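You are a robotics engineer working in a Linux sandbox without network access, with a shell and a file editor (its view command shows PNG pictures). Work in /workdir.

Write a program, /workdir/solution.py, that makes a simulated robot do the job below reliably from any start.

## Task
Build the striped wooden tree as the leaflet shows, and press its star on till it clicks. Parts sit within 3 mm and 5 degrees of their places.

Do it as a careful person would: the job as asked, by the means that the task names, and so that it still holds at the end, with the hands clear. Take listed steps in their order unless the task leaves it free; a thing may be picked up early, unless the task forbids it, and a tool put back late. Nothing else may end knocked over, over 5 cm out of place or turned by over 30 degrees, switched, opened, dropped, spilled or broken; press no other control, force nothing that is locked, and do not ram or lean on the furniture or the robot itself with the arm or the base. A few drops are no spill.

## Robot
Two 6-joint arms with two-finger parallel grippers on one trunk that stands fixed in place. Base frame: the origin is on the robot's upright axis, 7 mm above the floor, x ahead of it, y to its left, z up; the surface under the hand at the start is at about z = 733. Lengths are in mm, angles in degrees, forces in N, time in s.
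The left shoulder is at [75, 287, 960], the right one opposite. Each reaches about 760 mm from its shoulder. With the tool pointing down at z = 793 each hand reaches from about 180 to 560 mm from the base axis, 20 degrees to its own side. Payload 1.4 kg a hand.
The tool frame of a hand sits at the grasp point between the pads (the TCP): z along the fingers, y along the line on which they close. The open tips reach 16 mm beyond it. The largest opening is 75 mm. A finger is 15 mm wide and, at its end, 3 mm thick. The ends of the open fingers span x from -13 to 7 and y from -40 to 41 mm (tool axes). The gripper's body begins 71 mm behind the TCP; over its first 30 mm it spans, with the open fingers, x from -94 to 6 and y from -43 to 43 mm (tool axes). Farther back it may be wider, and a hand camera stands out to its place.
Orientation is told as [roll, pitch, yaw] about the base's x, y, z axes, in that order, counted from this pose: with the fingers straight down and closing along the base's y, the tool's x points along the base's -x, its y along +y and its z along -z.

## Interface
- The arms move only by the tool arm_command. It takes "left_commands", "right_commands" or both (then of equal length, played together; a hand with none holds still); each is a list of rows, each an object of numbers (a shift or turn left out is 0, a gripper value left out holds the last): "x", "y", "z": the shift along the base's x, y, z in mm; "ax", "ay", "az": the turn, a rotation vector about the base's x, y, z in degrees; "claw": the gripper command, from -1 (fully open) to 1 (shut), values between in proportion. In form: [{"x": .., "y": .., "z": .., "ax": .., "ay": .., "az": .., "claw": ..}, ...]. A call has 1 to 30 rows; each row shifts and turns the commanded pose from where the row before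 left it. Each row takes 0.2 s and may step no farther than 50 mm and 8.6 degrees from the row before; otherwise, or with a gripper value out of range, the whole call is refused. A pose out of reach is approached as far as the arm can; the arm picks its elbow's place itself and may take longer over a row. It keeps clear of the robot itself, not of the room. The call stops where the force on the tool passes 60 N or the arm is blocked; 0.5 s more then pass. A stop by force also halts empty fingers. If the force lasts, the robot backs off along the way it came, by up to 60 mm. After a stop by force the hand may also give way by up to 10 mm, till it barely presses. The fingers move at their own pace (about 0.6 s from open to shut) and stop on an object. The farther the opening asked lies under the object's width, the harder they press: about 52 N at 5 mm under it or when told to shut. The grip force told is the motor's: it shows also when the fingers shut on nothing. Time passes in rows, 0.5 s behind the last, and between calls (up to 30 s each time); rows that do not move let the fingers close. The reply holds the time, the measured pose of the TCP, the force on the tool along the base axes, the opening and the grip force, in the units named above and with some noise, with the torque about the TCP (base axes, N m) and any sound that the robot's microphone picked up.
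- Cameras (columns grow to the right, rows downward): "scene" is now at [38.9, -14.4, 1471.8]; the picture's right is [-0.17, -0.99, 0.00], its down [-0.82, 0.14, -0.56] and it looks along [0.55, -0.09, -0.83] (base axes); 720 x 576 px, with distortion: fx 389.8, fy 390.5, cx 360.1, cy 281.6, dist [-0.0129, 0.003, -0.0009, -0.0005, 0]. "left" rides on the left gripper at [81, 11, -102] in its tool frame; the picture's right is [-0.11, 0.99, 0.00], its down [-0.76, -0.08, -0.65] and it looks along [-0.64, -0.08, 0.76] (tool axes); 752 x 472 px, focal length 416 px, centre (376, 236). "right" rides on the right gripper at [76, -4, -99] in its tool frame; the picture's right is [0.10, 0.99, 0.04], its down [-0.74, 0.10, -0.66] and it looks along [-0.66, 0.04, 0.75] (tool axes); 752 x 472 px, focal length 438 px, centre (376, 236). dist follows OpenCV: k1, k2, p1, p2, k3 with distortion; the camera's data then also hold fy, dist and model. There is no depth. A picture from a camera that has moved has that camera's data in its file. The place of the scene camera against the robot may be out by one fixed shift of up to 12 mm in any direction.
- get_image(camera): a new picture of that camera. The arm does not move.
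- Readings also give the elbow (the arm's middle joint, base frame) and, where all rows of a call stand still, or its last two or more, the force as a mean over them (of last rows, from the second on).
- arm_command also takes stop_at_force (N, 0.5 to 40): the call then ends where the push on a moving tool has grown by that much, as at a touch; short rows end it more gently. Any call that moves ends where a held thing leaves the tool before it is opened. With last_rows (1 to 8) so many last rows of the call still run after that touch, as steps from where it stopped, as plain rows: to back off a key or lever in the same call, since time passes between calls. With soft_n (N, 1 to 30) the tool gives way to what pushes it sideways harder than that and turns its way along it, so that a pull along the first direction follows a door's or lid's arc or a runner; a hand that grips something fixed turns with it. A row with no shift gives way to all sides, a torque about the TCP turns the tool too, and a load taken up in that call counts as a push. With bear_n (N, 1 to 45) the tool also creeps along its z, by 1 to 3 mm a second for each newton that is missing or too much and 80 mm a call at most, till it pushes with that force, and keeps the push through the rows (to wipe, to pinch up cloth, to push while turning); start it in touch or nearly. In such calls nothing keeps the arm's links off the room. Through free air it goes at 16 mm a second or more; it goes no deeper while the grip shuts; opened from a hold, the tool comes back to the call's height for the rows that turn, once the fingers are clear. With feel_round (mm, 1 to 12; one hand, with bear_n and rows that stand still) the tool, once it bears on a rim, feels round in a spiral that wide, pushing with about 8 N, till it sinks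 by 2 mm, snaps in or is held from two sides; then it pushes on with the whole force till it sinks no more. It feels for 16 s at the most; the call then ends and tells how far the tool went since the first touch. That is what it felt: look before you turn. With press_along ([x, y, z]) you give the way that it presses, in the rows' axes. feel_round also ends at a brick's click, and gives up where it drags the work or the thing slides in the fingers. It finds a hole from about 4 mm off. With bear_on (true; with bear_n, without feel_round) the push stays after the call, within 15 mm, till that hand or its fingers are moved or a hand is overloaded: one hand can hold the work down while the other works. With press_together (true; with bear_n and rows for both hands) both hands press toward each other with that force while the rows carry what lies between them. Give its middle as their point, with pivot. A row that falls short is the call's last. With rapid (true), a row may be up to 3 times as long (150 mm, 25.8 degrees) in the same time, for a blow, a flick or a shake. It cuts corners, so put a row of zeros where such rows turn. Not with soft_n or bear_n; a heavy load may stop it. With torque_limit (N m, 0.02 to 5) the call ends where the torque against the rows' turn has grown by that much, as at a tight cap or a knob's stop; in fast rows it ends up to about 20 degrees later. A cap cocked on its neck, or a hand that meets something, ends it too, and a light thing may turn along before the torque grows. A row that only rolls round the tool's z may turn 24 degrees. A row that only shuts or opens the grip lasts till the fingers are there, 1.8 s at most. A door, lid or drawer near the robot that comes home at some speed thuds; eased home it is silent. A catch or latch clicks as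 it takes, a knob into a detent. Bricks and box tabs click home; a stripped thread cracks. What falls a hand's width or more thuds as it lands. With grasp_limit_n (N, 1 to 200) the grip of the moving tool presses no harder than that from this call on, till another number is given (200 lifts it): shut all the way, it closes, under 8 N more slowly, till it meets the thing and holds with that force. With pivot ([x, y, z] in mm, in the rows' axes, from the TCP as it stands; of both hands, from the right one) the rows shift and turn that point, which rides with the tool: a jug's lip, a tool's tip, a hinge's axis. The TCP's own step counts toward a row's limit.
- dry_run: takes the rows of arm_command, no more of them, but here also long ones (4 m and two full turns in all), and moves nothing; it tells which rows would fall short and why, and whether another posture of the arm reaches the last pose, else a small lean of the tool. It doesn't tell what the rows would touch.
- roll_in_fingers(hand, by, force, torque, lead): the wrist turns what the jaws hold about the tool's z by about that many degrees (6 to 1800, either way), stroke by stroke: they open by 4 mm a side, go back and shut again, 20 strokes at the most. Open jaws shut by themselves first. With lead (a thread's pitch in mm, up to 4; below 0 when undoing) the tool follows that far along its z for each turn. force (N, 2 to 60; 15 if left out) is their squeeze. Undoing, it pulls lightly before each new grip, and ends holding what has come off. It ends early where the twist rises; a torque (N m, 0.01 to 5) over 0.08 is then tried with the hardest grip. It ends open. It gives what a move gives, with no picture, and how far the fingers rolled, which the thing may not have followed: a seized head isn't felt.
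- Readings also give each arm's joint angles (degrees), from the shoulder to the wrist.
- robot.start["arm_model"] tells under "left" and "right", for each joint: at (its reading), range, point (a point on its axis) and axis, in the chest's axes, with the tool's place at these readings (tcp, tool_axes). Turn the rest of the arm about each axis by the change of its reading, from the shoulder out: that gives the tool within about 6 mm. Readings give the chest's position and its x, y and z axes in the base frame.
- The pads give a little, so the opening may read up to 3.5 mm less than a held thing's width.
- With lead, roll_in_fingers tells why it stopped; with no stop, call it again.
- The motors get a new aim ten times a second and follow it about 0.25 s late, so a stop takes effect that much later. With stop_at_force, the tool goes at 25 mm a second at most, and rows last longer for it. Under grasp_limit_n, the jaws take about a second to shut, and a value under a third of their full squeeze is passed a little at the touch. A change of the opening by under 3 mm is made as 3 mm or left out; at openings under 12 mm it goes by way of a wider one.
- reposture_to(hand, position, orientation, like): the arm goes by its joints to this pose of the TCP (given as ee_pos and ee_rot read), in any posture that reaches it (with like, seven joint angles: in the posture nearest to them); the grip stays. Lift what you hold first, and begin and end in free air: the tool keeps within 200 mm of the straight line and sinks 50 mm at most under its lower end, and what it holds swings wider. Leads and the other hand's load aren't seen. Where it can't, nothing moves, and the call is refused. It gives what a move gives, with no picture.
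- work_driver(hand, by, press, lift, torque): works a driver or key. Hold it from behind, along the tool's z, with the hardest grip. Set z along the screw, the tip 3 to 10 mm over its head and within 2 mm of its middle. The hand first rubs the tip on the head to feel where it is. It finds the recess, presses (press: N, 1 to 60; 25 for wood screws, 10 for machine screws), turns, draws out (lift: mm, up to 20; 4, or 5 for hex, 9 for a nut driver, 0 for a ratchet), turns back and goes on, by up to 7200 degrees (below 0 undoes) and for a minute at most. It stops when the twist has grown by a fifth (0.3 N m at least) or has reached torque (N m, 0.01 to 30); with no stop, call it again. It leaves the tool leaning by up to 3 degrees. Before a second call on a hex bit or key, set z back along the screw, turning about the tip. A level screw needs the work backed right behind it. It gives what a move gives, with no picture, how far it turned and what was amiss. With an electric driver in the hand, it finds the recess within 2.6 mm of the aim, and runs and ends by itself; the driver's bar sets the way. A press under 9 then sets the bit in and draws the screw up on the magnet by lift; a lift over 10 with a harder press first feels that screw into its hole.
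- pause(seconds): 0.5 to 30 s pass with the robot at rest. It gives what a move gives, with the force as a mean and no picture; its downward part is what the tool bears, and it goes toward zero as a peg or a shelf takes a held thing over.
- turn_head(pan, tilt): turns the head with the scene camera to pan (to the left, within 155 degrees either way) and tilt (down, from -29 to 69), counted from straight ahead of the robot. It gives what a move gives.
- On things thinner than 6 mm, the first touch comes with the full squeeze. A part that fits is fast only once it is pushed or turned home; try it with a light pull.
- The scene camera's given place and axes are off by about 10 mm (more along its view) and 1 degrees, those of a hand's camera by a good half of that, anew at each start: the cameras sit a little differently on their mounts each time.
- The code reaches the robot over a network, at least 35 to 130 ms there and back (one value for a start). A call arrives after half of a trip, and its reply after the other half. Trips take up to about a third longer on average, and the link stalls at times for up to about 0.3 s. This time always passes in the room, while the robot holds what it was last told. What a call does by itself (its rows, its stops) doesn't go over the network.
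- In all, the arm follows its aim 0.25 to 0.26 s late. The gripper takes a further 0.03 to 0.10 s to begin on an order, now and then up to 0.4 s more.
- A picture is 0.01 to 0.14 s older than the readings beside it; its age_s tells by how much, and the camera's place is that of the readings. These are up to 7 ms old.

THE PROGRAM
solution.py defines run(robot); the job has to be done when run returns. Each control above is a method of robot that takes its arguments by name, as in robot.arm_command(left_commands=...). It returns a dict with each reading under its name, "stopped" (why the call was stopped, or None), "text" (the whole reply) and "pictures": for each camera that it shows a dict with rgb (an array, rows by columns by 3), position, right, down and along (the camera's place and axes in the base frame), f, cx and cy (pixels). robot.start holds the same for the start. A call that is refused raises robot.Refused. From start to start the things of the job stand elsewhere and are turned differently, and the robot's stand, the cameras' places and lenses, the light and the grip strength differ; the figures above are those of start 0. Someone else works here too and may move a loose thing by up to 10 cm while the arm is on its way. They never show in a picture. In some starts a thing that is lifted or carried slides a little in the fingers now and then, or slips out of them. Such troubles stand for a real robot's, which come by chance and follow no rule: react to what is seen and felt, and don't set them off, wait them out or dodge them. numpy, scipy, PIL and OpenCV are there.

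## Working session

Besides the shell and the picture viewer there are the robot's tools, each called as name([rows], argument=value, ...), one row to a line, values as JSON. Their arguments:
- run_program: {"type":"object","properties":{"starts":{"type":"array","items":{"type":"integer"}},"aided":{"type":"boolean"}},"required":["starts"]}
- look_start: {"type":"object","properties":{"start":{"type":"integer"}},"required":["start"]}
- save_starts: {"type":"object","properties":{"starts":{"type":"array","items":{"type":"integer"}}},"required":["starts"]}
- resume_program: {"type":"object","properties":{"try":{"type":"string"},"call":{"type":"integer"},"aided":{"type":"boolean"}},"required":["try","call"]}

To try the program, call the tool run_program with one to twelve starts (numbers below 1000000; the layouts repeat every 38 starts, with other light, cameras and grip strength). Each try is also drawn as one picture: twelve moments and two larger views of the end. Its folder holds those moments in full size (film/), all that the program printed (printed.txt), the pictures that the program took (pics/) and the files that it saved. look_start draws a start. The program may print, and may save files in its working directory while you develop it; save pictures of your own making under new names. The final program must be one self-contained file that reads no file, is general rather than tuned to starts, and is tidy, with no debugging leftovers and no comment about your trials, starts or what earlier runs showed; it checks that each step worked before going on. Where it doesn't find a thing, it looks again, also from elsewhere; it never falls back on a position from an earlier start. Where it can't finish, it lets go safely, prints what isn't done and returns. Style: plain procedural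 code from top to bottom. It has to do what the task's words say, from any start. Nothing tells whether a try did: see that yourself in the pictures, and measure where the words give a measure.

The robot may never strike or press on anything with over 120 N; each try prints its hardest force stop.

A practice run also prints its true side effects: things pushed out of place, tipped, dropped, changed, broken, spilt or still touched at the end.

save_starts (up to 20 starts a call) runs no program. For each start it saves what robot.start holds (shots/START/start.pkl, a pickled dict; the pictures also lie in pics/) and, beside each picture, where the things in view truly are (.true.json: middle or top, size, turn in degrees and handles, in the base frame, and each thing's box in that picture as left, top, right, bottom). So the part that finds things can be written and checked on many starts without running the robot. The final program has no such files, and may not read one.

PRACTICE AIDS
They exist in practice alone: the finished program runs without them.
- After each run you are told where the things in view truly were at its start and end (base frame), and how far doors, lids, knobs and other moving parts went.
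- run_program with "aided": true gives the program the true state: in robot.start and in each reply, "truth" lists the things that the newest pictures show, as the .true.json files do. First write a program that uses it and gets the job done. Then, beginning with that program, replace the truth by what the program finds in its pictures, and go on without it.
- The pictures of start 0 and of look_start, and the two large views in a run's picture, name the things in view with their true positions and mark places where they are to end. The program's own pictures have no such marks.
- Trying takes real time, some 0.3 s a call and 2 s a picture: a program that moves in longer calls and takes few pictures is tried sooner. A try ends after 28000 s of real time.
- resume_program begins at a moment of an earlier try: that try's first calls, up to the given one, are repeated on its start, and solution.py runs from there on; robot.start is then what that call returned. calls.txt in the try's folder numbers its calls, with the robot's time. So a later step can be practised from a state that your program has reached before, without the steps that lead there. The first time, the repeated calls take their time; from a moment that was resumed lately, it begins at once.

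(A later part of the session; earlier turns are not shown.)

```bash
cd /workdir && ls && wc -l src/*.py && cat dev/mk.sh && cat src/a_geom.py src/b_shapes.py src/c_arm.py
```

```text
dev
pics
runs
shots
solution.py
src
start0
  105 src/a_geom.py
   75 src/b_shapes.py
   98 src/c_arm.py
  163 src/d_filter.py
  489 src/e_vision.py
  140 src/f_plan.py
  198 src/f_qgrasp.py
  116 src/g_move.py
  423 src/h_task.py
 1807 total
cd /workdir; cat src/*.py dev/hook.py $1 > solution.py; python -c "import solution"
"""Builds the striped wooden tree: trunk, eight slats from the longest up, then the star.

Lengths are in mm, angles in degrees. A pose is a 4 x 4 matrix in the base frame.
A part's own frame has x along its length, z along its hole, and its origin under the hole.
One Kalman filter holds the poses of all parts and the errors of the arms and cameras;
every picture corrects it through the parts' edges.
"""
import contextlib
import copy
import itertools
from types import SimpleNamespace

import cv2
import numpy as np
from scipy.linalg import eigvalsh
from scipy.sparse.csgraph import dijkstra
from scipy.spatial import ConvexHull
from scipy.spatial.transform import Rotation


# ---------------------------------------------------------------- poses

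X, Y, Z = 0, 1, 2


def length(vector):
    return np.linalg.norm(vector, axis=-1)


def unit(vector):
    return vector / np.maximum(length(vector), 1e-9)[..., None]


def ramp(value, zero, one):
    return np.clip((value - zero) / (one - zero), 0, 1)


def grid(*ranges):
    """All combinations of the given values, one to a row."""
    return np.array(list(itertools.product(*ranges)), float)


def pose(place=(0, 0, 0), axes=np.eye(3)):
    result = np.eye(4)
    result[:3, :3], result[:3, 3] = axes, place
    return result


def shift(x=0.0, y=0.0, z=0.0):
    place = np.stack(np.broadcast_arrays(x, y, z), -1)
    result = np.zeros(place.shape[:-1] + (4, 4)) + np.eye(4)
    result[..., :3, 3] = place
    return result


def spin(axis, degrees):
    angle, i, j = np.radians(degrees), (axis + 1) % 3, (axis + 2) % 3
    result = np.zeros(np.shape(angle) + (4, 4)) + np.eye(4)
    result[..., i, i] = result[..., j, j] = np.cos(angle)
    result[..., j, i], result[..., i, j] = np.sin(angle), -np.sin(angle)
    return result


def inverse(frame):
    return np.linalg.inv(frame)


def carried(frame, points):
    """Rows of points given in a frame (or in each of many), told in the frame's parent."""
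    return points @ np.swapaxes(frame[..., :3, :3], -1, -2) + frame[..., None, :3, 3]


def turn_of(frame):
    return Rotation.from_matrix(frame[..., :3, :3]).as_rotvec(degrees=True)


def nudged(frame, step):
    """The pose shifted by step[:3] and turned by step[3:6], both in its own axes."""
    return frame @ pose(step[:3], cv2.Rodrigues(np.radians(step[3:6]))[0])


def step_between(first, second):
    between = inverse(first) @ second
    return np.r_[between[:3, 3], turn_of(between)]


def way_between(first, second):
    """Shift and turn from one pose to another, along the base's axes."""
    return np.r_[second[:3, 3] - first[:3, 3], turn_of(second @ inverse(first))]


def twists(frame):
    """Turns small steps in a frame's own axes into steps about the base's origin."""
    result = np.zeros((6, 6))
    result[:3, :3] = result[3:, 3:] = frame[:3, :3]
    result[:3, 3:] = np.radians(np.cross(frame[:3, 3], frame[:3, :3].T).T)
    return result


def yaw_of(frame):
    return np.degrees(np.arctan2(frame[..., 1, 0], frame[..., 0, 0]))


def tilt_of(frame):
    return np.degrees(np.arccos(np.clip(frame[..., 2, 2], -1, 1)))


# ---------------------------------------------------------------- the kit, at scale 1

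SLATS = ["green", "red", "teal", "orange", "cream", "purple", "blue", "pink"]
ORDER = ["trunk"] + SLATS + ["star"]
PARTS = ["foot"] + ORDER
WIDTH, SLAT_HEIGHT, TRUNK_HEIGHT, PLATE_HEIGHT, POST_TOP = 23.45, 17.3, 25.2, 21.5, 201.8
STAR_MIDDLE, STAR_THICKNESS = 37.4, 13.6
WOOD_WEIGHT = 8e-6  # N for each cubic mm
BOARD_HALF = np.array([151.0, 390.0])

# Hue, how far it may differ from kit to kit, and saturation, all against the board's grey.
COLOURS = {"foot": (24, 24, 0.45), "trunk": (19, 24, 0.42), "green": (127, 32, 0.38), "red": (2, 28, 1.05),
           "teal": (183, 20, 0.62), "orange": (28, 23, 1.1), "cream": (32, 32, 0.17), "purple": (276, 24, 0.49),
           "blue": (222, 20, 0.66), "pink": (334, 22, 0.64), "star": (49, 15, 1.05)}


def ring(long, wide, z):
    return np.array([[1, -1, 0], [1, 1, 0], [-1, 1, 0], [-1, -1, 0]]) * [long / 2, wide / 2, 0] + [0, 0, z]


def loft(rings):
    """Edges (two ends, two face normals) of a body through rings that run anticlockwise about its axis."""
    axis = unit(rings[-1].mean(0) - rings[0].mean(0))
    count = len(rings[0])
    sides = [unit(np.cross(np.roll(a, -1, 0) - a, b - a)) for a, b in zip(rings, rings[1:])]
    layers = [np.tile(-axis, (count, 1))] + sides + [np.tile(axis, (count, 1))]
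    edges = []
    for k, points in enumerate(rings):
        for i in range(count):
            edges.append([points[i], points[(i + 1) % count], layers[k][i], layers[k + 1][i]])
            if k < len(sides):
                edges.append([points[i], rings[k + 1][i], sides[k][i - 1], sides[k][i]])
    return edges


def shape_of(edges, rounding, bodies):
    corners = np.vstack(bodies)
    return SimpleNamespace(
        edges=np.array(edges), rounding=np.broadcast_to(rounding, len(edges)), bodies=bodies,
        planes=[np.unique(ConvexHull(body).equations.round(5), axis=0) for body in bodies],
        corners=corners, size=np.ptp(corners, axis=0),
        weight=WOOD_WEIGHT * sum(ConvexHull(body).volume for body in bodies))


def block_shape(bottom, top, height):
    rings = [ring(bottom, WIDTH, 0), ring(top, WIDTH, height)]
    edges = loft(rings)
    for z, normal in ((0, (0, 0, -1)), (height, (0, 0, 1))):
        hole = ring(14.3, 7.4, z)
        edges += [[a, b, normal, normal] for a, b in zip(hole, np.roll(hole, -1, 0))]
    return shape_of(edges, 0.5, [np.vstack(rings)])


def foot_shape():
    plate = [ring(127.3, 88, 0), ring(127.3, 88, PLATE_HEIGHT)]
    post = [ring(13.5, 6.6, PLATE_HEIGHT), ring(13.5, 6.6, POST_TOP - 2.5), ring(9.5, 2.2, POST_TOP)]
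    return shape_of(loft(plate) + loft(post), [2.2] * 12 + [0.4] * 20, [np.vstack(plate), np.vstack(post)])


def star_shape():
    angle, radius = np.radians(36 * np.arange(10)), np.tile([28.2, 12.6], 5)
    faces = [np.c_[radius * np.sin(angle), np.full(10, y), STAR_MIDDLE + radius * np.cos(angle)]
             for y in (-STAR_THICKNESS / 2, STAR_THICKNESS / 2)]
    socket = [ring(19.6, 15.6, 0), ring(19.6, 15.6, 11)]
    neck = [ring(12, 13, 11), ring(12, 13, STAR_MIDDLE)]
    rays = [np.vstack([np.vstack([face[[i - 1, i, i + 1]], face.mean(0)]) for face in faces])
            for i in range(0, 10, 2)]
    edges = [edge for edge in loft(faces) if not any(abs(x) < 1 and z < STAR_MIDDLE for x, _, z in edge[:2])]
    return shape_of(edges + loft(socket), 0.4, rays + [np.vstack(socket), np.vstack(neck)])


SHAPES = {"foot": foot_shape(), "trunk": block_shape(33.2, 33.2, TRUNK_HEIGHT), "star": star_shape()}
SHAPES.update({name: block_shape(168 - 17.6 * i, 150.4 - 17.6 * i, SLAT_HEIGHT) for i, name in enumerate(SLATS)})


# ---------------------------------------------------------------- the arms' geometry

HANDS = ["left", "right"]
OTHER = {"left": "right", "right": "left"}
SHOULDER = {"left": np.array([60.0, 300, 960]), "right": np.array([60.0, -300, 960])}
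# For each joint: its place on the link before, its axis, its sense and its reading when unturned.
CHAIN = [((0, 0, 0), Z, 1, 0), ((20, 0, 0), Y, 1, 0), ((0, 0, 264), Y, 1, 90),
         ((245, 0, 60), Y, 1, 90), ((0, 0, -74), X, -1, 90), ((0, 0, 0), Z, -1, 0)]
WRIST = np.array([-44, 0, -166.3])
DOWN = pose(axes=np.diag([-1.0, 1, -1]))
LOWEST, HIGHEST = np.array([-148, -88, 28, -88, 2, -118]), np.array([148, 118, 175, 88, 178, 118])
STIFFNESS = np.array([80, 80, 80, 10, 10, 10])  # N m for each radian
PLATFORM = grid((-150, 150), (-420, 420), (798, 848))
MAST = grid((-150, 45), (-55, 55), (848, 1550))
ARM_BASE = grid((-50, 65), (-80, 80), (-112, 20))
WIDEST = 75.0
# Sections of a finger, from its root to its tip: z, least x, greatest x and thickness, in tool axes.
FINGER = np.array([[-71, -94, 6, 25], [-52, -90, 6, 25], [-34, -49, 6, 16.5],
                   [-12.5, -30, 6, 7.5], [9, -11, 6, 3.7], [15.5, -6, 6, 2.5]])


def links(hand, joints):
    """The frames of the six joints and of the tool, for one posture or for many."""
    frames = [shift(*SHOULDER[hand])]
    for i, (place, axis, sense, zero) in enumerate(CHAIN):
        frames.append(frames[-1] @ pose(place) @ spin(axis, sense * (joints[..., i] - zero)))
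    return frames[1:] + [frames[-1] @ pose(WRIST) @ DOWN]


def joint_twists(frames):
    return np.array([sense * twists(frame)[:, 3 + axis] for frame, (_, axis, sense, _) in zip(frames, CHAIN)]).T


def joints_for(hand, tool):
    """The posture for a tool pose (or for many); out of reach, the elbow comes out beyond its limit."""
    wrist = tool[..., :3, 3] + tool[..., :3, :3] @ WRIST - SHOULDER[hand]
    swing = np.degrees(np.arctan2(wrist[..., Y], wrist[..., X]))
    axes = spin(Z, -swing) @ tool @ DOWN
    pitch = np.arctan2(axes[..., 0, 2], axes[..., 2, 2])
    lean = np.arcsin(np.clip(axes[..., 1, 2], -1, 1))
    roll = np.arctan2(axes[..., 1, 0], axes[..., 1, 1])
    out, up = length(wrist[..., :2]) + 74 * np.sin(pitch) - 20, wrist[..., Z] + 74 * np.cos(pitch)
    upper, lower = 264, np.hypot(245, 60)
    bend = np.arccos(np.clip((out ** 2 + up ** 2 - upper ** 2 - lower ** 2) / (2 * upper * lower), -1, 1))
    shoulder = np.arctan2(out, up) - np.arctan2(lower * np.sin(bend), upper + lower * np.cos(bend))
    elbow = bend + np.arctan2(60, 245)
    return np.degrees(np.stack(
        [np.radians(swing), shoulder, elbow, pitch - shoulder - elbow + np.pi, np.pi / 2 + lean, -roll], -1))


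def joint_room(joints):
    return np.minimum(joints - LOWEST, HIGHEST - joints).min(-1)


def row_of_balls(first, last, radius, count):
    return np.c_[np.linspace(first, last, count), np.full(count, radius)]


# Balls (x, y, z, radius) that cover the arm, each set with the number of the frame that carries it.
LINK_BALLS = [(1, row_of_balls((0, 0, 44), (0, 0, 264), 46, 6)),
              (2, row_of_balls((50, 0, 55), (245, 0, 60), 40, 6)),
              (3, row_of_balls((40, 0, -65), (0, 0, -65), 44, 2)),
              (6, row_of_balls((-44, 0, -160), (-44, 0, -110), 36, 3))]
ROUGH_HAND = np.array([[-20, 0, -25, 50], [-44, -25, -75, 60], [-44, 25, -75, 60], [25, 0, -112, 25],
                       [78, 0, -105, 38]], float)


def link_balls(frames, on_tool):
    """Middles and radii of the balls on an arm's links, and of further ones on its tool."""
    sets = LINK_BALLS + [(6, on_tool)]
    return (np.concatenate([carried(frames[i], balls[:, :3]) for i, balls in sets], -2),
            np.concatenate([balls[:, 3] for _, balls in sets]))


def hand_balls(opening, lens):
    """Small balls that cover the fingers, the gripper's body and the camera, in tool axes."""
    balls = []
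    for z in np.linspace(14.5, -60, 11):
        low, high, thick = (np.interp(z, FINGER[:, 0], FINGER[:, i]) for i in (1, 2, 3))
        ys = opening / 2 + np.array([1, thick - 1])
        balls.append(grid(np.linspace(low + 1, high - 1, int((high - low) / 14) + 2), np.r_[ys, -ys], [z], [1]))
    balls.append(grid(np.linspace(-85, -3, 8), np.linspace(-33, 33, 7), [-72], [9]))
    balls.append(grid(np.linspace(-80, -8, 4), np.linspace(-30, 30, 3), [-84], [17]))
    housing = carried(lens, np.array([[0, 0, -12.0]]))[0]
    balls += [row_of_balls((-10, 0, -115), housing, 7, 8), [[*housing, 21]]]
    return np.vstack(balls)


def hand_bodies(opening):
    """Convex pieces of the fingers and of the gripper's body, in tool axes."""
    bodies = [grid((-94, 6), (-43, 43), (-101, -71)), grid((-10, 6), (-opening / 2, 36 - opening / 2), (-71, -64))]
    for side in (-1, 1):
        sections = [grid((low, high), (side * opening / 2, side * (opening / 2 + thick)), [z])
                    for z, low, high, thick in FINGER]
        bodies += [np.vstack(pair) for pair in zip(sections, sections[1:])]
    return bodies
```

```bash
cd /workdir && cat src/d_filter.py src/e_vision.py
```

```text
# ---------------------------------------------------------------- what is known, and how well

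SCALE, LEVEL = 0, 1
PLAY = np.array([0.1, 0.12, 0.15, 0.25, 0.25, 0.25])


def read_pose(reply, hand):
    axes = Rotation.from_euler("xyz", reply[hand + "_ee_rot"], degrees=True).as_matrix()
    return pose(reply[hand + "_ee_pos"], axes) @ DOWN


def given_pose(shot):
    left, _, right = np.linalg.svd(np.c_[shot["right"], shot["down"], shot["along"]])
    return pose(shot["position"], left @ right)


def new_world(robot):
    """The filter's state: the kit's scale (in percent), the board's level, the arms, cameras and parts."""
    world = SimpleNamespace(robot=robot, reply=robot.start, scale=1.0, level=745.0, board=None, peg=None,
                            head=np.eye(4), arms={}, nodes={}, greys={}, colours=dict(COLOURS),
                            missing=set(PARTS), handled=set(), offered=None, calibrated=False, stand=None,
                            clicked=False, setbacks=0, dice=np.random.default_rng(0))
    spread = [3.0, 10.0]

    def slots(values):
        spread.extend(values)
        return np.arange(len(spread) - 6, len(spread))

    world.nodes["scene camera"] = SimpleNamespace(parent="head", pose=np.eye(4), at=slots([10, 10, 14, 1, 1, 1]))
    for hand in HANDS:
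        tool = read_pose(robot.start, hand)
        bracket = inverse(tool) @ given_pose(robot.start["pictures"][hand])
        world.arms[hand] = SimpleNamespace(
            joints=joints_for(hand, tool), aim=tool, bracket=bracket, opening=robot.start[hand + "_grip_width"],
            error=np.zeros(6), error_at=slots([0.6, 0.6, 0.9, 2.5, 2.5, 2.5]), play=np.zeros(6), play_at=slots(PLAY),
            drag=DRAG.copy(), stick=STICK.copy(), finger_fits=0)
        world.nodes[hand + " camera"] = SimpleNamespace(parent=hand, pose=bracket, at=slots([4, 4, 8, 0.5, 0.5, 0.5]))
        world.nodes[hand + " stand"] = SimpleNamespace(parent=None, pose=np.eye(4), at=slots([12, 12, 8] + [0.02] * 3))
    for name in PARTS:
        world.nodes[name] = SimpleNamespace(parent=None, pose=None, at=slots([1] * 6))
    world.cov = np.diag(np.square(spread))
    for hand in HANDS:
        near_reading = np.diag([1 / 7.0 ** 2] * 3 + [0] * 4)
        absorb(world, None, hand, SimpleNamespace(frame=where(world, hand), scale=1, curvature=near_reading, gradient=0))
    return world


def located(world, name):
    """The pose of a hand, camera or part, and how it shifts and turns with each entry of the state."""
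    if name in HANDS:
        arm = world.arms[name]
        frames, slope = true_links(world, name, arm.joints), located(world, name + " stand")[1]
        slope[:, arm.error_at] = slope[:, arm.play_at] = joint_twists(frames)
        return frames[-1], slope
    if name in world.nodes:
        node = world.nodes[name]
        frame, slope = located(world, node.parent)
        slope[:, node.at] = twists(frame @ node.pose)
        return frame @ node.pose, slope
    return (world.head if name == "head" else np.eye(4)), np.zeros((6, len(world.cov)))


def true_links(world, hand, joints):
    """Where an arm's links truly are at these joint readings."""
    arm = world.arms[hand]
    return [world.nodes[hand + " stand"].pose @ frame for frame in links(hand, joints + arm.error + arm.play)]


def readings_for(world, hand, tool):
    """The joint readings at which the tool truly has this pose."""
    arm = world.arms[hand]
    return joints_for(hand, inverse(world.nodes[hand + " stand"].pose) @ tool) - arm.error - arm.play


def where(world, name):
    return located(world, name)[0]


def seen_from(world, viewer, name):
    """The pose of one thing in the frame of another, and its slope in the thing's own axes."""
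    (base, base_slope), (frame, slope) = located(world, viewer), located(world, name)
    return inverse(base) @ frame, twists(inverse(frame)) @ (slope - base_slope)


def known_parts(world):
    return [name for name in PARTS if world.nodes[name].pose is not None]


def riders(world, parent):
    return [name for name in known_parts(world) if world.nodes[name].parent == parent]


def correct(world, change):
    world.scale *= 1 + change[SCALE] / 100
    world.level += change[LEVEL]
    for arm in world.arms.values():
        arm.error, arm.play = arm.error + change[arm.error_at], arm.play + change[arm.play_at]
    for node in world.nodes.values():
        if node.pose is not None:
            node.pose = nudged(node.pose, change[node.at])


def absorb(world, viewer, name, fit):
    """Takes in a measured pose and scale, given with the curvature and gradient of their cost."""
    total = np.zeros(len(world.cov))
    for _ in range(3):
        frame, slope = seen_from(world, viewer, name)
        slope = np.vstack([slope, np.eye(len(total))[SCALE]])
        gap = np.r_[step_between(frame, fit.frame), 100 * (fit.scale / world.scale - 1)] + slope @ total
        gain = world.cov @ slope.T @ inverse(np.eye(7) + fit.curvature @ slope @ world.cov @ slope.T)
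        change = gain @ (fit.curvature @ gap - fit.gradient) - total
        correct(world, change)
        total += change
    world.cov = world.cov - gain @ fit.curvature @ slope @ world.cov
    world.cov = (world.cov + world.cov.T) / 2


def restate(world, at, slope):
    """Replaces some entries of the state by a linear function of the whole."""
    change = np.eye(len(world.cov))
    change[at] = slope
    world.cov = change @ world.cov @ change.T


def loosen(world, name, spread, axes=np.eye(4)):
    """Adds doubt about a part's pose: three shifts and three turns along the given axes."""
    own = np.kron(np.eye(2), where(world, name)[:3, :3].T @ axes[:3, :3]) * spread
    at = world.nodes[name].at
    world.cov[np.ix_(at, at)] += own @ own.T


def hand_over(world, name, parent):
    """Lets a part ride on a hand, or on nothing, from where it is now."""
    node = world.nodes[name]
    frame, slope = seen_from(world, parent, name)
    node.parent, node.pose = parent, frame
    restate(world, node.at, slope)


def assume(world, name, parent, frame, spread):
    """Forgets a part's pose and takes a new one; without a parent, its height goes with the board's."""
    node = world.nodes[name]
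    node.parent, node.pose = parent, frame
    slope = np.zeros((6, len(world.cov)))
    if parent is None:
        slope[:3, LEVEL] = frame[Z, :3]
    elif parent == "foot":
        slope[Z, SCALE] = frame[Z, 3] / 100
    restate(world, node.at, slope)
    loosen(world, name, spread, where(world, parent))


def note_joints(world, hand, joints):
    """Takes new joint readings; the farther the arm went, the less is known of its play."""
    arm = world.arms[hand]
    kept = np.exp(-length(joints - arm.joints) / 40)
    arm.joints, arm.play = joints, arm.play * kept
    world.cov[arm.play_at] *= kept
    world.cov[:, arm.play_at] *= kept
    world.cov[arm.play_at, arm.play_at] += (1 - kept ** 2) * PLAY ** 2
    world.cov[arm.error_at, arm.error_at] += (1 - kept ** 2) * (PLAY / 8) ** 2


# ---------------------------------------------------------------- pictures

FAR = 5000.0
PALE = 0.26
# Outlines of a finger (two ends, the way outward, the number of samples), y counted from its pad.
FINGER_EDGES = [((-47.35, 1.99, -31.46), (-18.2, 0.18, 0.8), (0, -1, 0), 20),
                ((-4, 0, 15.04), (2, 0, 15), (0, -1, 1), 5),
                ((5.52, 0.64, 14.83), (5.85, 1.79, 15.06), (0, 0, 1), 3),
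                ((5.85, 3.04, 13.01), (5.88, 6.38, -6), (0, 1, 0), 10),
                ((6.07, 7.43, -12.49), (6.18, 20.8, -44.89), (0, 1, 0), 24)]
RACK_EDGE = ((6, -10, -64), (6, -27, -64), (0, 0, 1), 10)


def project(shot, points):
    """Pixels of points that are given in the camera's frame."""
    depth = np.maximum(points[..., Z], 5.0)
    x, y = points[..., X] / depth, points[..., Y] / depth
    if "dist" in shot:
        k1, k2, p1, p2, k3 = shot["dist"][:5]
        r = np.minimum(x * x + y * y, 3)
        bulge = 1 + r * (k1 + r * (k2 + r * k3))
        x, y = (x * bulge + 2 * p1 * x * y + p2 * (r + 2 * x * x),
                y * bulge + 2 * p2 * x * y + p1 * (r + 2 * y * y))
    return np.stack([shot["f"] * x + shot["cx"], shot.get("fy", shot["f"]) * y + shot["cy"]], -1)


def pixels_of(world, view, points):
    return project(view.shot, carried(inverse(where(world, view.eye)), points))


def spot_under(world, view, pixel, height):
    """The point at that height which a pixel shows."""
    ray = np.array([0, 0, 100.0])
    for _ in range(8):
        ray[:2] += (pixel - project(view.shot, ray)) * 100 / view.shot["f"]
    eye = where(world, view.eye)
    ray = eye[:3, :3] @ ray
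    return eye[:3, 3] + ray * (height - eye[Z, 3]) / min(ray[Z], -1)


def values_at(image, pixels):
    """The image's values at rows of pixels, 0 outside it."""
    return cv2.remap(image, np.float32(pixels)[None], None, cv2.INTER_NEAREST)[0]


def paint(image, pixels, value):
    hull = cv2.convexHull(np.int32(np.clip(pixels, -9000, 9000).round()))
    cv2.fillConvexPoly(image, hull, float(value))


def robot_cover(world, view):
    """For each pixel, the depth from which on the robot hides what is there."""
    to_eye = inverse(where(world, view.eye))
    bodies = [carried(to_eye, PLATFORM)] if view.camera == "scene" else []
    circle = np.c_[np.cos(np.arange(12) * np.pi / 6), np.sin(np.arange(12) * np.pi / 6)]
    for hand in HANDS:
        frames = [to_eye @ frame for frame in true_links(world, hand, world.arms[hand].joints)]
        bodies += [carried(frames[-1], body) for body in hand_bodies(world.arms[hand].opening)]
        if hand != view.camera:
            for middle, radius in zip(*link_balls(frames, ROUGH_HAND[3:] * [1, 1, 1, 0.7])):
                across = np.linalg.svd(middle[None])[2][1:]
                bodies.append(middle + radius * circle @ across)
    cover = np.full(view.image.shape[:2], FAR, np.float32)
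    for body in sorted(bodies, key=lambda body: -body[:, Z].min()):
        if body[:, Z].min() > 10:
            paint(cover, project(view.shot, body), body[:, Z].min())
    cover[[0, -1]] = cover[:, [0, -1]] = 0
    return cv2.erode(cover, np.ones((7, 7)))


def board_area(world, view, margin):
    """The pixels that show the board, or the table within a margin round it (less on the leaflet's side)."""
    deep, wide = BOARD_HALF * world.scale
    points = grid(np.linspace(-deep - margin, deep + min(margin, 45), 12),
                  np.linspace(-wide - margin, wide + margin, 24), [world.level])
    points = carried(inverse(where(world, view.eye)) @ world.board, points)
    area = np.zeros(view.cover.shape, np.uint8)
    if (points[:, Z] > 30).any():
        paint(area, project(view.shot, points[points[:, Z] > 30]), 1)
    return area > 0


def tones(image, grey):
    """Hue, saturation and brightness on a log scale, against a grey of the same camera."""
    red, green, blue = cv2.split(np.log((cv2.GaussianBlur(image, (0, 0), 0.8) + 8) / np.float32(grey + 8)))
    warm, lime = red - (green + blue) / 2, 0.866 * (green - blue)
    return np.degrees(np.arctan2(lime, warm)), np.hypot(warm, lime), np.maximum(np.maximum(red, green), blue)


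def likeness(view, colour):
    """For each pixel, from 0 to 1, how well it suits a colour."""
    if colour not in view.likeness:
        hue, tolerance, vivid = colour
        hues, saturation, brightness = view.tones
        off = abs((hues - hue + 180) % 360 - 180)
        suits = ramp(off, tolerance + 4, tolerance - 4) * ramp(saturation, 0.35 * vivid, 0.6 * vivid)
        if vivid < PALE:
            suits = np.maximum(suits, ramp(view.image.max(-1), 235, 250))
        view.likeness[colour] = np.float32(suits * ramp(saturation, 2.2 * vivid, 1.7 * vivid))
    return view.likeness[colour]


def colour_in(view, name, area):
    """The shade that a part has in an area of the picture, with a narrower tolerance."""
    hue, _, vivid = COLOURS[name]
    area = area & (likeness(view, COLOURS[name]) > 0.3)
    if area.sum() < 10:
        return COLOURS[name]
    return (hue + np.median((view.tones[0][area] - hue + 180) % 360 - 180), 8 + 3 / vivid,
            np.sqrt(vivid * np.median(view.tones[1][area])))


def find_board(world, view):
    """Fits the grey board's rectangle in a plan of the table that is made from the picture."""
    cell = 5.0
    xs, ys = np.arange(-100, 950, cell), np.arange(-750, 750, cell)
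    points = grid(xs, ys, [world.level])
    pixels = np.float32(pixels_of(world, view, points)).reshape(len(xs), len(ys), 2)
    plan = cv2.remap(view.image, pixels, None, cv2.INTER_LINEAR)
    free = cv2.remap(view.cover, pixels, None, cv2.INTER_NEAREST) == FAR
    ahead = free & (abs(xs - 410) < 80)[:, None] & (abs(ys) < 200)
    if ahead.sum() < 200:
        return False
    _, saturation, brightness = tones(plan, np.median(plan[ahead], 0))
    gain = np.float32((ramp(saturation, 0.2, 0.1) * ramp(abs(brightness + 0.1), 0.6, 0.4) - 0.5) * free)
    gain, best = cv2.GaussianBlur(gain, (0, 0), 3), 0.1
    for yaw in np.arange(-60, 60, 1.5):
        stencil = np.zeros((161, 181), np.float32)
        paint(stencil, carried(spin(Z, yaw), ring(*2 * BOARD_HALF, 0))[:, [Y, X]] / cell + [90, 80], 1)
        _, score, _, (column, row) = cv2.minMaxLoc(cv2.matchTemplate(gain, stencil / stencil.sum(), cv2.TM_CCORR))
        if score > best:
            best, world.board = score, shift(xs[row + 80], ys[column + 90]) @ spin(Z, yaw)
    return world.board is not None


def take_view(world, camera):
    """A new picture with what is needed to find parts in it; None if the board's grey is unknown."""
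    shot = world.robot.get_image(camera=camera)["pictures"][camera]
    view = SimpleNamespace(camera=camera, eye=camera + " camera", shot=shot,
                           image=np.float32(shot["rgb"]), likeness={})
    if camera in HANDS:
        arm = world.arms[camera]
        note_joints(world, camera, joints_for(camera, given_pose(shot) @ inverse(arm.bracket)))
        if arm.finger_fits < 3 and arm.opening > WIDEST - 3:
            arm.finger_fits += fit_fingers(world, view)
    else:
        world.head = given_pose(shot)
    view.cover = robot_cover(world, view)
    if world.board is None and not find_board(world, view):
        return None
    bare = board_area(world, view, -15) & (view.cover == FAR) & (outlines(world, view, known_parts(world)) == 0)
    if bare.sum() > 3000:
        world.greys[camera] = np.median(view.image[bare][::7], 0)
    if camera not in world.greys:
        return None
    view.tones = tones(view.image, world.greys[camera])
    view.ceiling = gain_ceiling(world, view)
    return view


def outlines(world, view, names):
    image = np.zeros(view.cover.shape, np.uint8)
    for name in names:
        frame = seen_from(world, view.eye, name)[0]
        for body in SHAPES[name].bodies:
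            points = carried(frame, body * world.scale)
            if points[:, Z].min() > 10:
                paint(image, project(view.shot, points), 1)
    return image


# ---------------------------------------------------------------- fitting edges
< truncated lines 338-380 >
...   normals *= np.sign(((project(view.shot, carried(frame, points + outward[edge])) - pixels) * normals).sum(1)
                       + 1e-9)[:, None]
    open_to_view = ~hidden(in_camera, solids(name, frame, scale) + others)
    shown = open_to_view & (values_at(view.cover, pixels) > in_camera[:, Z])
    if (shown & rim[edge]).sum() < 8:
        return None
    return SimpleNamespace(points=(points + rounding[edge])[shown] / scale, pixels=pixels[shown],
                           normals=normals[shown], rim=rim[edge][shown], share=shown[open_to_view].mean())


def find_edges(view, own, samples, reach):
    """For each sample, the likeliest edge along its normal, and how far that can be trusted."""
    steps = np.arange(-reach - 3, reach + 3.1, 0.5)
    lines = np.float32(samples.pixels[:, None] + steps[:, None] * samples.normals[:, None])
    along = np.float32(samples.normals[:, None, ::-1] * [-1.2, 1.2])
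    profile = sum(cv2.remap(view.image, lines + k * along, None, cv2.INTER_CUBIC, borderMode=cv2.BORDER_REPLICATE)
                  for k in (-1, 0, 1)) / 3
    colour = cv2.remap(own, lines, None, cv2.INTER_LINEAR)
    inside, outside = np.maximum(colour[:, :-12], colour[:, 3:-9]), np.minimum(colour[:, 12:], colour[:, 9:-3])
    suits = np.where(samples.rim[:, None], (0.15 + inside) * (1.25 - outside), np.maximum(inside, colour[:, 12:]) + 0.1)
    contrast = length(profile[:, 7:-3] - profile[:, 3:-7])
    middle = contrast[:, 1:-1]
    peaks = (middle >= contrast[:, :-2]) & (middle > contrast[:, 2:])
    score = np.sqrt(middle) * suits * np.exp(-0.7 * (steps[6:-6] / reach) ** 2) * peaks
    row, best = np.arange(len(score)), score.argmax(1)
    before, peak, after = (contrast[row, best + k] for k in range(3))
    offset = steps[6:-6][best] + 0.25 * (before - after) / np.minimum(before - 2 * peak + after, -1e-6)
    trust = ramp(peak, 5, 25) * (score[row, best] > 0) * ramp(suits[row, best], 0.1, 0.5)
    return samples.pixels + np.where(trust > 0, offset, 0)[:, None] * samples.normals, trust


def pixel_slopes(shot, frame, points, normals):
    """How far points move along image normals with a step of their frame and with a percent of scale."""
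    pixels = project(shot, carried(frame, points))
    pull = np.stack([((project(shot, carried(frame, points + 0.01 * axis)) - pixels) * normals).sum(1)
                     for axis in np.eye(3)], 1) / 0.01
    return pixels, np.c_[pull, np.radians(np.cross(points, pull)), (pull * points).sum(1) / 100]


def fit_edges(view, own, sample, frame, scale, doubt, step, reaches):
    """Moves a pose and a scale, within their doubt, till the sampled edges lie on the picture's."""
    stiffness = np.zeros((8, 8))
    stiffness[:7, :7], stiffness[7, 7] = inverse(doubt), 1 / 0.3 ** 2
    step = np.r_[step, 0]
    for reach in reaches:
        samples = sample(nudged(frame, step), scale * (1 + step[6] / 100))
        if samples is None:
            return None
        found, trust = find_edges(view, own, samples, reach)
        for tolerance in (reach / 2, reach / 3, reach / 4):
            fit = SimpleNamespace(frame=nudged(frame, step), scale=scale * (1 + step[6] / 100), step=step[:7])
            pixels, slopes = pixel_slopes(view.shot, fit.frame, samples.points * fit.scale, samples.normals)
            slopes = np.c_[slopes, samples.rim]
            misses = ((pixels - found) * samples.normals).sum(1) + step[7] * samples.rim
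            weights = trust / (1 + (misses / tolerance) ** 2) / (0.3 * reach) ** 2
            curvature, gradient = slopes.T @ (slopes * weights[:, None]), slopes.T @ (weights * misses)
            swell = step[7]
            step = step - np.linalg.solve(curvature + stiffness, gradient + stiffness @ step)
    # The last unknown is the swelling of the outline by blur; it is left free.
    leak = curvature[:7, 7] / (curvature[7, 7] + stiffness[7, 7])
    fit.curvature = curvature[:7, :7] - np.outer(leak, curvature[7, :7])
    fit.gradient = gradient[:7] - leak * (gradient[7] + stiffness[7, 7] * swell)
    fit.surprise = fit.step @ stiffness[:7, :7] @ fit.step
    met = ramp(trust, 0, 0.3) * ramp(abs(misses), 1.5, 0.8)
    normals = samples.normals[samples.rim]
    fit.support = eigvalsh(normals.T @ (normals * met[samples.rim, None]) + np.eye(2), normals.T @ normals + np.eye(2))[0]
    fit.met, fit.share, fit.samples = met, samples.share, samples
    return fit


def merit(fit):
    """From 0 to 1, how much of the outline and of all edges a fit has met."""
    return (fit.support + fit.met.mean()) / 2 if fit else 0


def blunted(fit, floor):
    """The fit, made no surer than a floor of doubt allows."""
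    softer = inverse(np.eye(7) + fit.curvature @ floor)
    fit.curvature, fit.gradient = softer @ fit.curvature, softer @ fit.gradient
    return fit


def fit_fingers(world, view):
    """Finds how a hand's camera sits on its bracket from the outline of the open fingers."""
    half = np.array([0, world.arms[view.camera].opening / 2, 0])
    rows = [np.hstack([(np.linspace(first, last, count) + half), np.tile(np.subtract(last, first), (count, 1)),
                       np.tile(outward, (count, 1))]) * np.tile([1, side, 1], 3)
            for side, edges in ((1, FINGER_EDGES), (-1, FINGER_EDGES + [RACK_EDGE]))
            for first, last, outward, count in edges]
    points, along, outward = np.split(np.vstack(rows), 3, axis=1)

    def sample(frame, _):
        pixels, ahead, beside = (project(view.shot, carried(frame, points + 0.01 * way)) for way in (0, along, outward))
        normals = unit(ahead - pixels)[:, ::-1] * [-1, 1]
        normals *= np.sign(((beside - pixels) * normals).sum(1))[:, None]
        shown = ((pixels > 3) & (pixels + 4 < view.image.shape[1::-1])).all(1)
        return SimpleNamespace(points=points[shown], pixels=pixels[shown], normals=normals[shown],
                               rim=shown[shown], share=shown.mean())

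    frame, slope = seen_from(world, view.eye, view.camera)
    on_fingers = grid([6], (-half[Y] - 5, half[Y] + 5), range(-40, -15, 2))
    dark = np.median(values_at(view.image, project(view.shot, carried(frame, on_fingers))), 0)
    _, saturation, brightness = tones(view.image, dark)
    own = np.float32(ramp(saturation, 0.2, 0.1) * ramp(brightness, 0.5, 0.25))
    floor = np.diag([0.4, 0.3, 0.4, 0.4, 0.4, 0.4, 0.01]) ** 2
    doubt = floor + np.pad(slope @ world.cov @ slope.T, (0, 1))
    for start in grid((0, -14, 14), (0, -7, 7), (0, -7, 7)):
        fit = fit_edges(view, own, sample, frame, 1.0, doubt, np.pad(start @ frame[:3, :3], (0, 4)), (24, 16, 8, 5, 3, 2))
        if fit.support > 0.7:
            break
    else:
        return False
    fit.scale = world.scale
    fit.curvature[6] = fit.curvature[:, 6] = fit.gradient[6] = 0
    absorb(world, view.eye, view.camera, blunted(fit, floor))
    return True


# ---------------------------------------------------------------- finding and following parts

def colour_gain(world, view, name):
    """Above 0 where a pixel speaks for a part (with what rides on it), below 0 where against."""
    group = [name] + riders(world, name)
    gain = np.max([likeness(view, world.colours[member]) for member in group], 0) - np.float32(0.5)
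    if world.nodes[name].parent is None:
        gain = np.minimum(gain, view.ceiling)
        gain[outlines(world, view, [other for other in known_parts(world) if other not in group]) > 0] *= 0.2
    return gain * (view.cover == FAR)


def gain_ceiling(world, view):
    """How much a pixel may speak for a loose part: less off the board, and nothing where it looks like the table."""
    on_board = board_area(world, view, -8)
    ceiling = np.where(on_board, 0.5, 0.35 * board_area(world, view, 160))
    table = board_area(world, view, 50) & ~board_area(world, view, 15) & (view.cover == FAR)
    if table.any():
        hue, vivid = np.median(view.tones[0][table]), np.median(view.tones[1][table])
        ceiling[~on_board & (abs(view.tones[0] - hue) < 8) & (abs(view.tones[1] - vivid) < 0.18)] = 0
    return np.float32(ceiling)


def best_overlay(world, view, name, frame, gain, reach):
    """Slides a part's outline over the colour gain; gives the best score and its shift in pixels."""
    members = [(name, frame)] + [(rider, frame @ world.nodes[rider].pose) for rider in riders(world, name)]
    pieces = [project(view.shot, carried(at, body * world.scale)) for member, at in members
              for body in SHAPES[member].bodies]
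    size = np.array(gain.shape[::-1])
    low = np.clip(np.vstack(pieces).min(0), -reach, size).astype(int) - 6
    high = np.clip(np.vstack(pieces).max(0), 0, size + reach).astype(int) + 7
    fine = np.zeros(3 * (high - low)[::-1], np.float32)
    for piece in pieces:
        paint(fine, 3 * (piece - low) + 1, 1)
    inner = cv2.resize(fine, None, fx=1 / 3, fy=1 / 3, interpolation=cv2.INTER_AREA)
    border = cv2.dilate(inner, np.ones((9, 9))) - inner
    stencil = 1.3 * inner / max(inner.sum(), 1) - 0.7 * border / max(border.sum(), 1)
    window = cv2.warpAffine(gain, np.c_[np.eye(2), reach - low], tuple(map(int, high - low + 2 * reach)))
    scores = cv2.matchTemplate(window, np.float32(stencil), cv2.TM_CCORR)
    away = np.linspace(-1, 1, 2 * reach + 1) ** 2
    _, score, _, corner = cv2.minMaxLoc(scores - 0.02 * (away + away[:, None]))
    return score, np.array(corner) - reach


def fit_part(world, view, name):
    """Fits a part near where it is expected; None if too little of it would show."""
    frame, slope = seen_from(world, view.eye, name)
    to_eye = inverse(where(world, view.eye))
    others = [piece for other in known_parts(world) if other != name
              for piece in solids(other, to_eye @ where(world, other), world.scale)]

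    def sample(at, scale):
        return edge_samples(view, name, at, scale, others)

    samples = sample(frame, world.scale)
    if samples is None or samples.share < 0.15:
        return None
    sight = inverse(frame)[:3, 3]
    floor = np.diag([0.15 + 0.2 * length(sight) / view.shot["f"]] * 3 + [0.25, 0.25, 0.25, 0.4]) ** 2
    floor[:3, :3] += np.outer(sight, sight) * 0.003 ** 2
    slope = np.vstack([slope, np.eye(len(world.cov))[SCALE]])
    doubt = slope @ world.cov @ slope.T + floor
    moves = pixel_slopes(view.shot, frame, samples.points, samples.normals)[1]
    blur = np.sqrt(((moves @ doubt) * moves).sum(1).max())
    if samples.share < 0.3 and blur > 12:
        return None
    reaches = (5, 3, 2) if blur < 2.5 else (4, 3, 2, 2) if view.camera == "scene" else (12, 8, 5, 3, 2)
    own = likeness(view, world.colours[name])
    fit = fit_edges(view, own, sample, frame, world.scale, doubt, np.zeros(7), reaches)
    if blur > 2.5 and merit(fit) < 0.85:
        _, offset = best_overlay(world, view, name, frame, colour_gain(world, view, name), int(min(3 * blur, 90)))
        moves = pixel_slopes(view.shot, frame, np.tile(samples.points.mean(0), (2, 1)), np.eye(2))[1]
        step = doubt @ moves.T @ np.linalg.solve(moves @ doubt @ moves.T + 4 * np.eye(2), offset)
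        fit = max(fit, fit_edges(view, own, sample, frame, world.scale, doubt, step, reaches), key=merit)
    return fit and blunted(fit, floor)


def follow(world, view, name):
    """Corrects the state by one part. True: seen as expected; False: not there; None: too little in sight to tell."""
    fit = fit_part(world, view, name)
    if fit and merit(fit) > 0.53 + fit.surprise / 110:
        absorb(world, view.eye, name, fit)
        return True
    return False if fit and fit.share > 0.5 else None


def lying(world, name, face):
    """A part at rest on one of its faces, with its middle over the origin."""
    frame = face @ shift(z=-SHAPES[name].size[Z] * world.scale / 2)
    return shift(z=world.level - carried(frame, SHAPES[name].corners * world.scale)[:, Z].min()) @ frame


def lay(world, name, frame):
    uneven = [2, 4, 4] if name in SLATS else [0.2, 0.1, 0.1]
    assume(world, name, None, frame, [12, 12, *uneven, 8])


def faces_for(world, name):
    """The ways in which a part may lie: upright until it has been handled."""
    if name == "foot" or name not in world.handled:
        return [np.eye(4)]
    return [np.eye(4), spin(X, 90)] + {"star": [], "trunk": [spin(Y, 90)]}.get(name, [spin(X, 180)])


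def guesses_for(world, view, name):
    """Poses (with score and shade) at which a part's outline covers a patch that may have its colour."""
    to_eye = inverse(where(world, view.eye))
    height = world.level + {"foot": 15, "star": 30}.get(name, 10)
    zoom = view.shot["f"] / max(where(world, view.eye)[Z, 3] - height, 150)
    world.colours[name] = COLOURS[name]
    heat = cv2.GaussianBlur(np.maximum(colour_gain(world, view, name), 0), (0, 0), zoom * (24 if name == "foot" else 8))
    rows, columns = np.indices(heat.shape)
    faces, guesses = faces_for(world, name), []
    for _ in range(6):
        _, warmth, _, peak = cv2.minMaxLoc(heat)
        if warmth < 0.08:
            break
        away = np.hypot(columns - peak[0], rows - peak[1]) / zoom
        reach = SHAPES[name].size[X] / 2 + 10
        heat[away < reach] = 0
        world.colours[name] = colour_in(view, name, away < 12)
        gain = colour_gain(world, view, name)
        spot = shift(*spot_under(world, view, np.array(peak), height)[:2])
        for face in faces:
            turns = spin(Z, np.arange(0, 360 if face[Z, Y] > 0.5 else 180, 10)) @ lying(world, name, face)
            scores, offsets = zip(*(best_overlay(world, view, name, to_eye @ spot @ turned, gain, int(zoom * reach))
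                                    for turned in turns))
            for i in np.flatnonzero((scores >= np.roll(scores, 1)) & (scores > np.roll(scores, -1))):
                frame = shift(*spot_under(world, view, peak + offsets[i], height)[:2]) @ turns[i]
                guesses.append((scores[i], frame, world.colours[name]))
    guesses.sort(key=lambda guess: -guess[0])
    return [guess for guess in guesses[:3 + 2 * len(faces)] if guess[0] > max(0.25, 0.7 * guesses[0][0])]


def search(world, view, name):
    """Looks for a loose part anywhere on and about the board."""
    node = world.nodes[name]
    before = node.parent, node.pose, world.cov.copy(), world.colours[name]
    node.parent = None
    best, choice = 0, None
    for score, frame, colour in guesses_for(world, view, name):
        world.colours[name] = colour
        lay(world, name, frame)
        fit = fit_part(world, view, name)
        if fit and fit.support > 0.6 and fit.share > 0.5 and score + fit.met.mean() > best:
            best, choice = score + fit.met.mean(), (frame, colour, fit)
    if choice is None:
        node.parent, node.pose, world.cov, world.colours[name] = before
        return False
    frame, world.colours[name], fit = choice
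    lay(world, name, frame)
    loosen(world, name, [50, 50, 0, 0, 0, 20])
    absorb(world, view.eye, name, fit)
    world.missing.discard(name)
    return True
```

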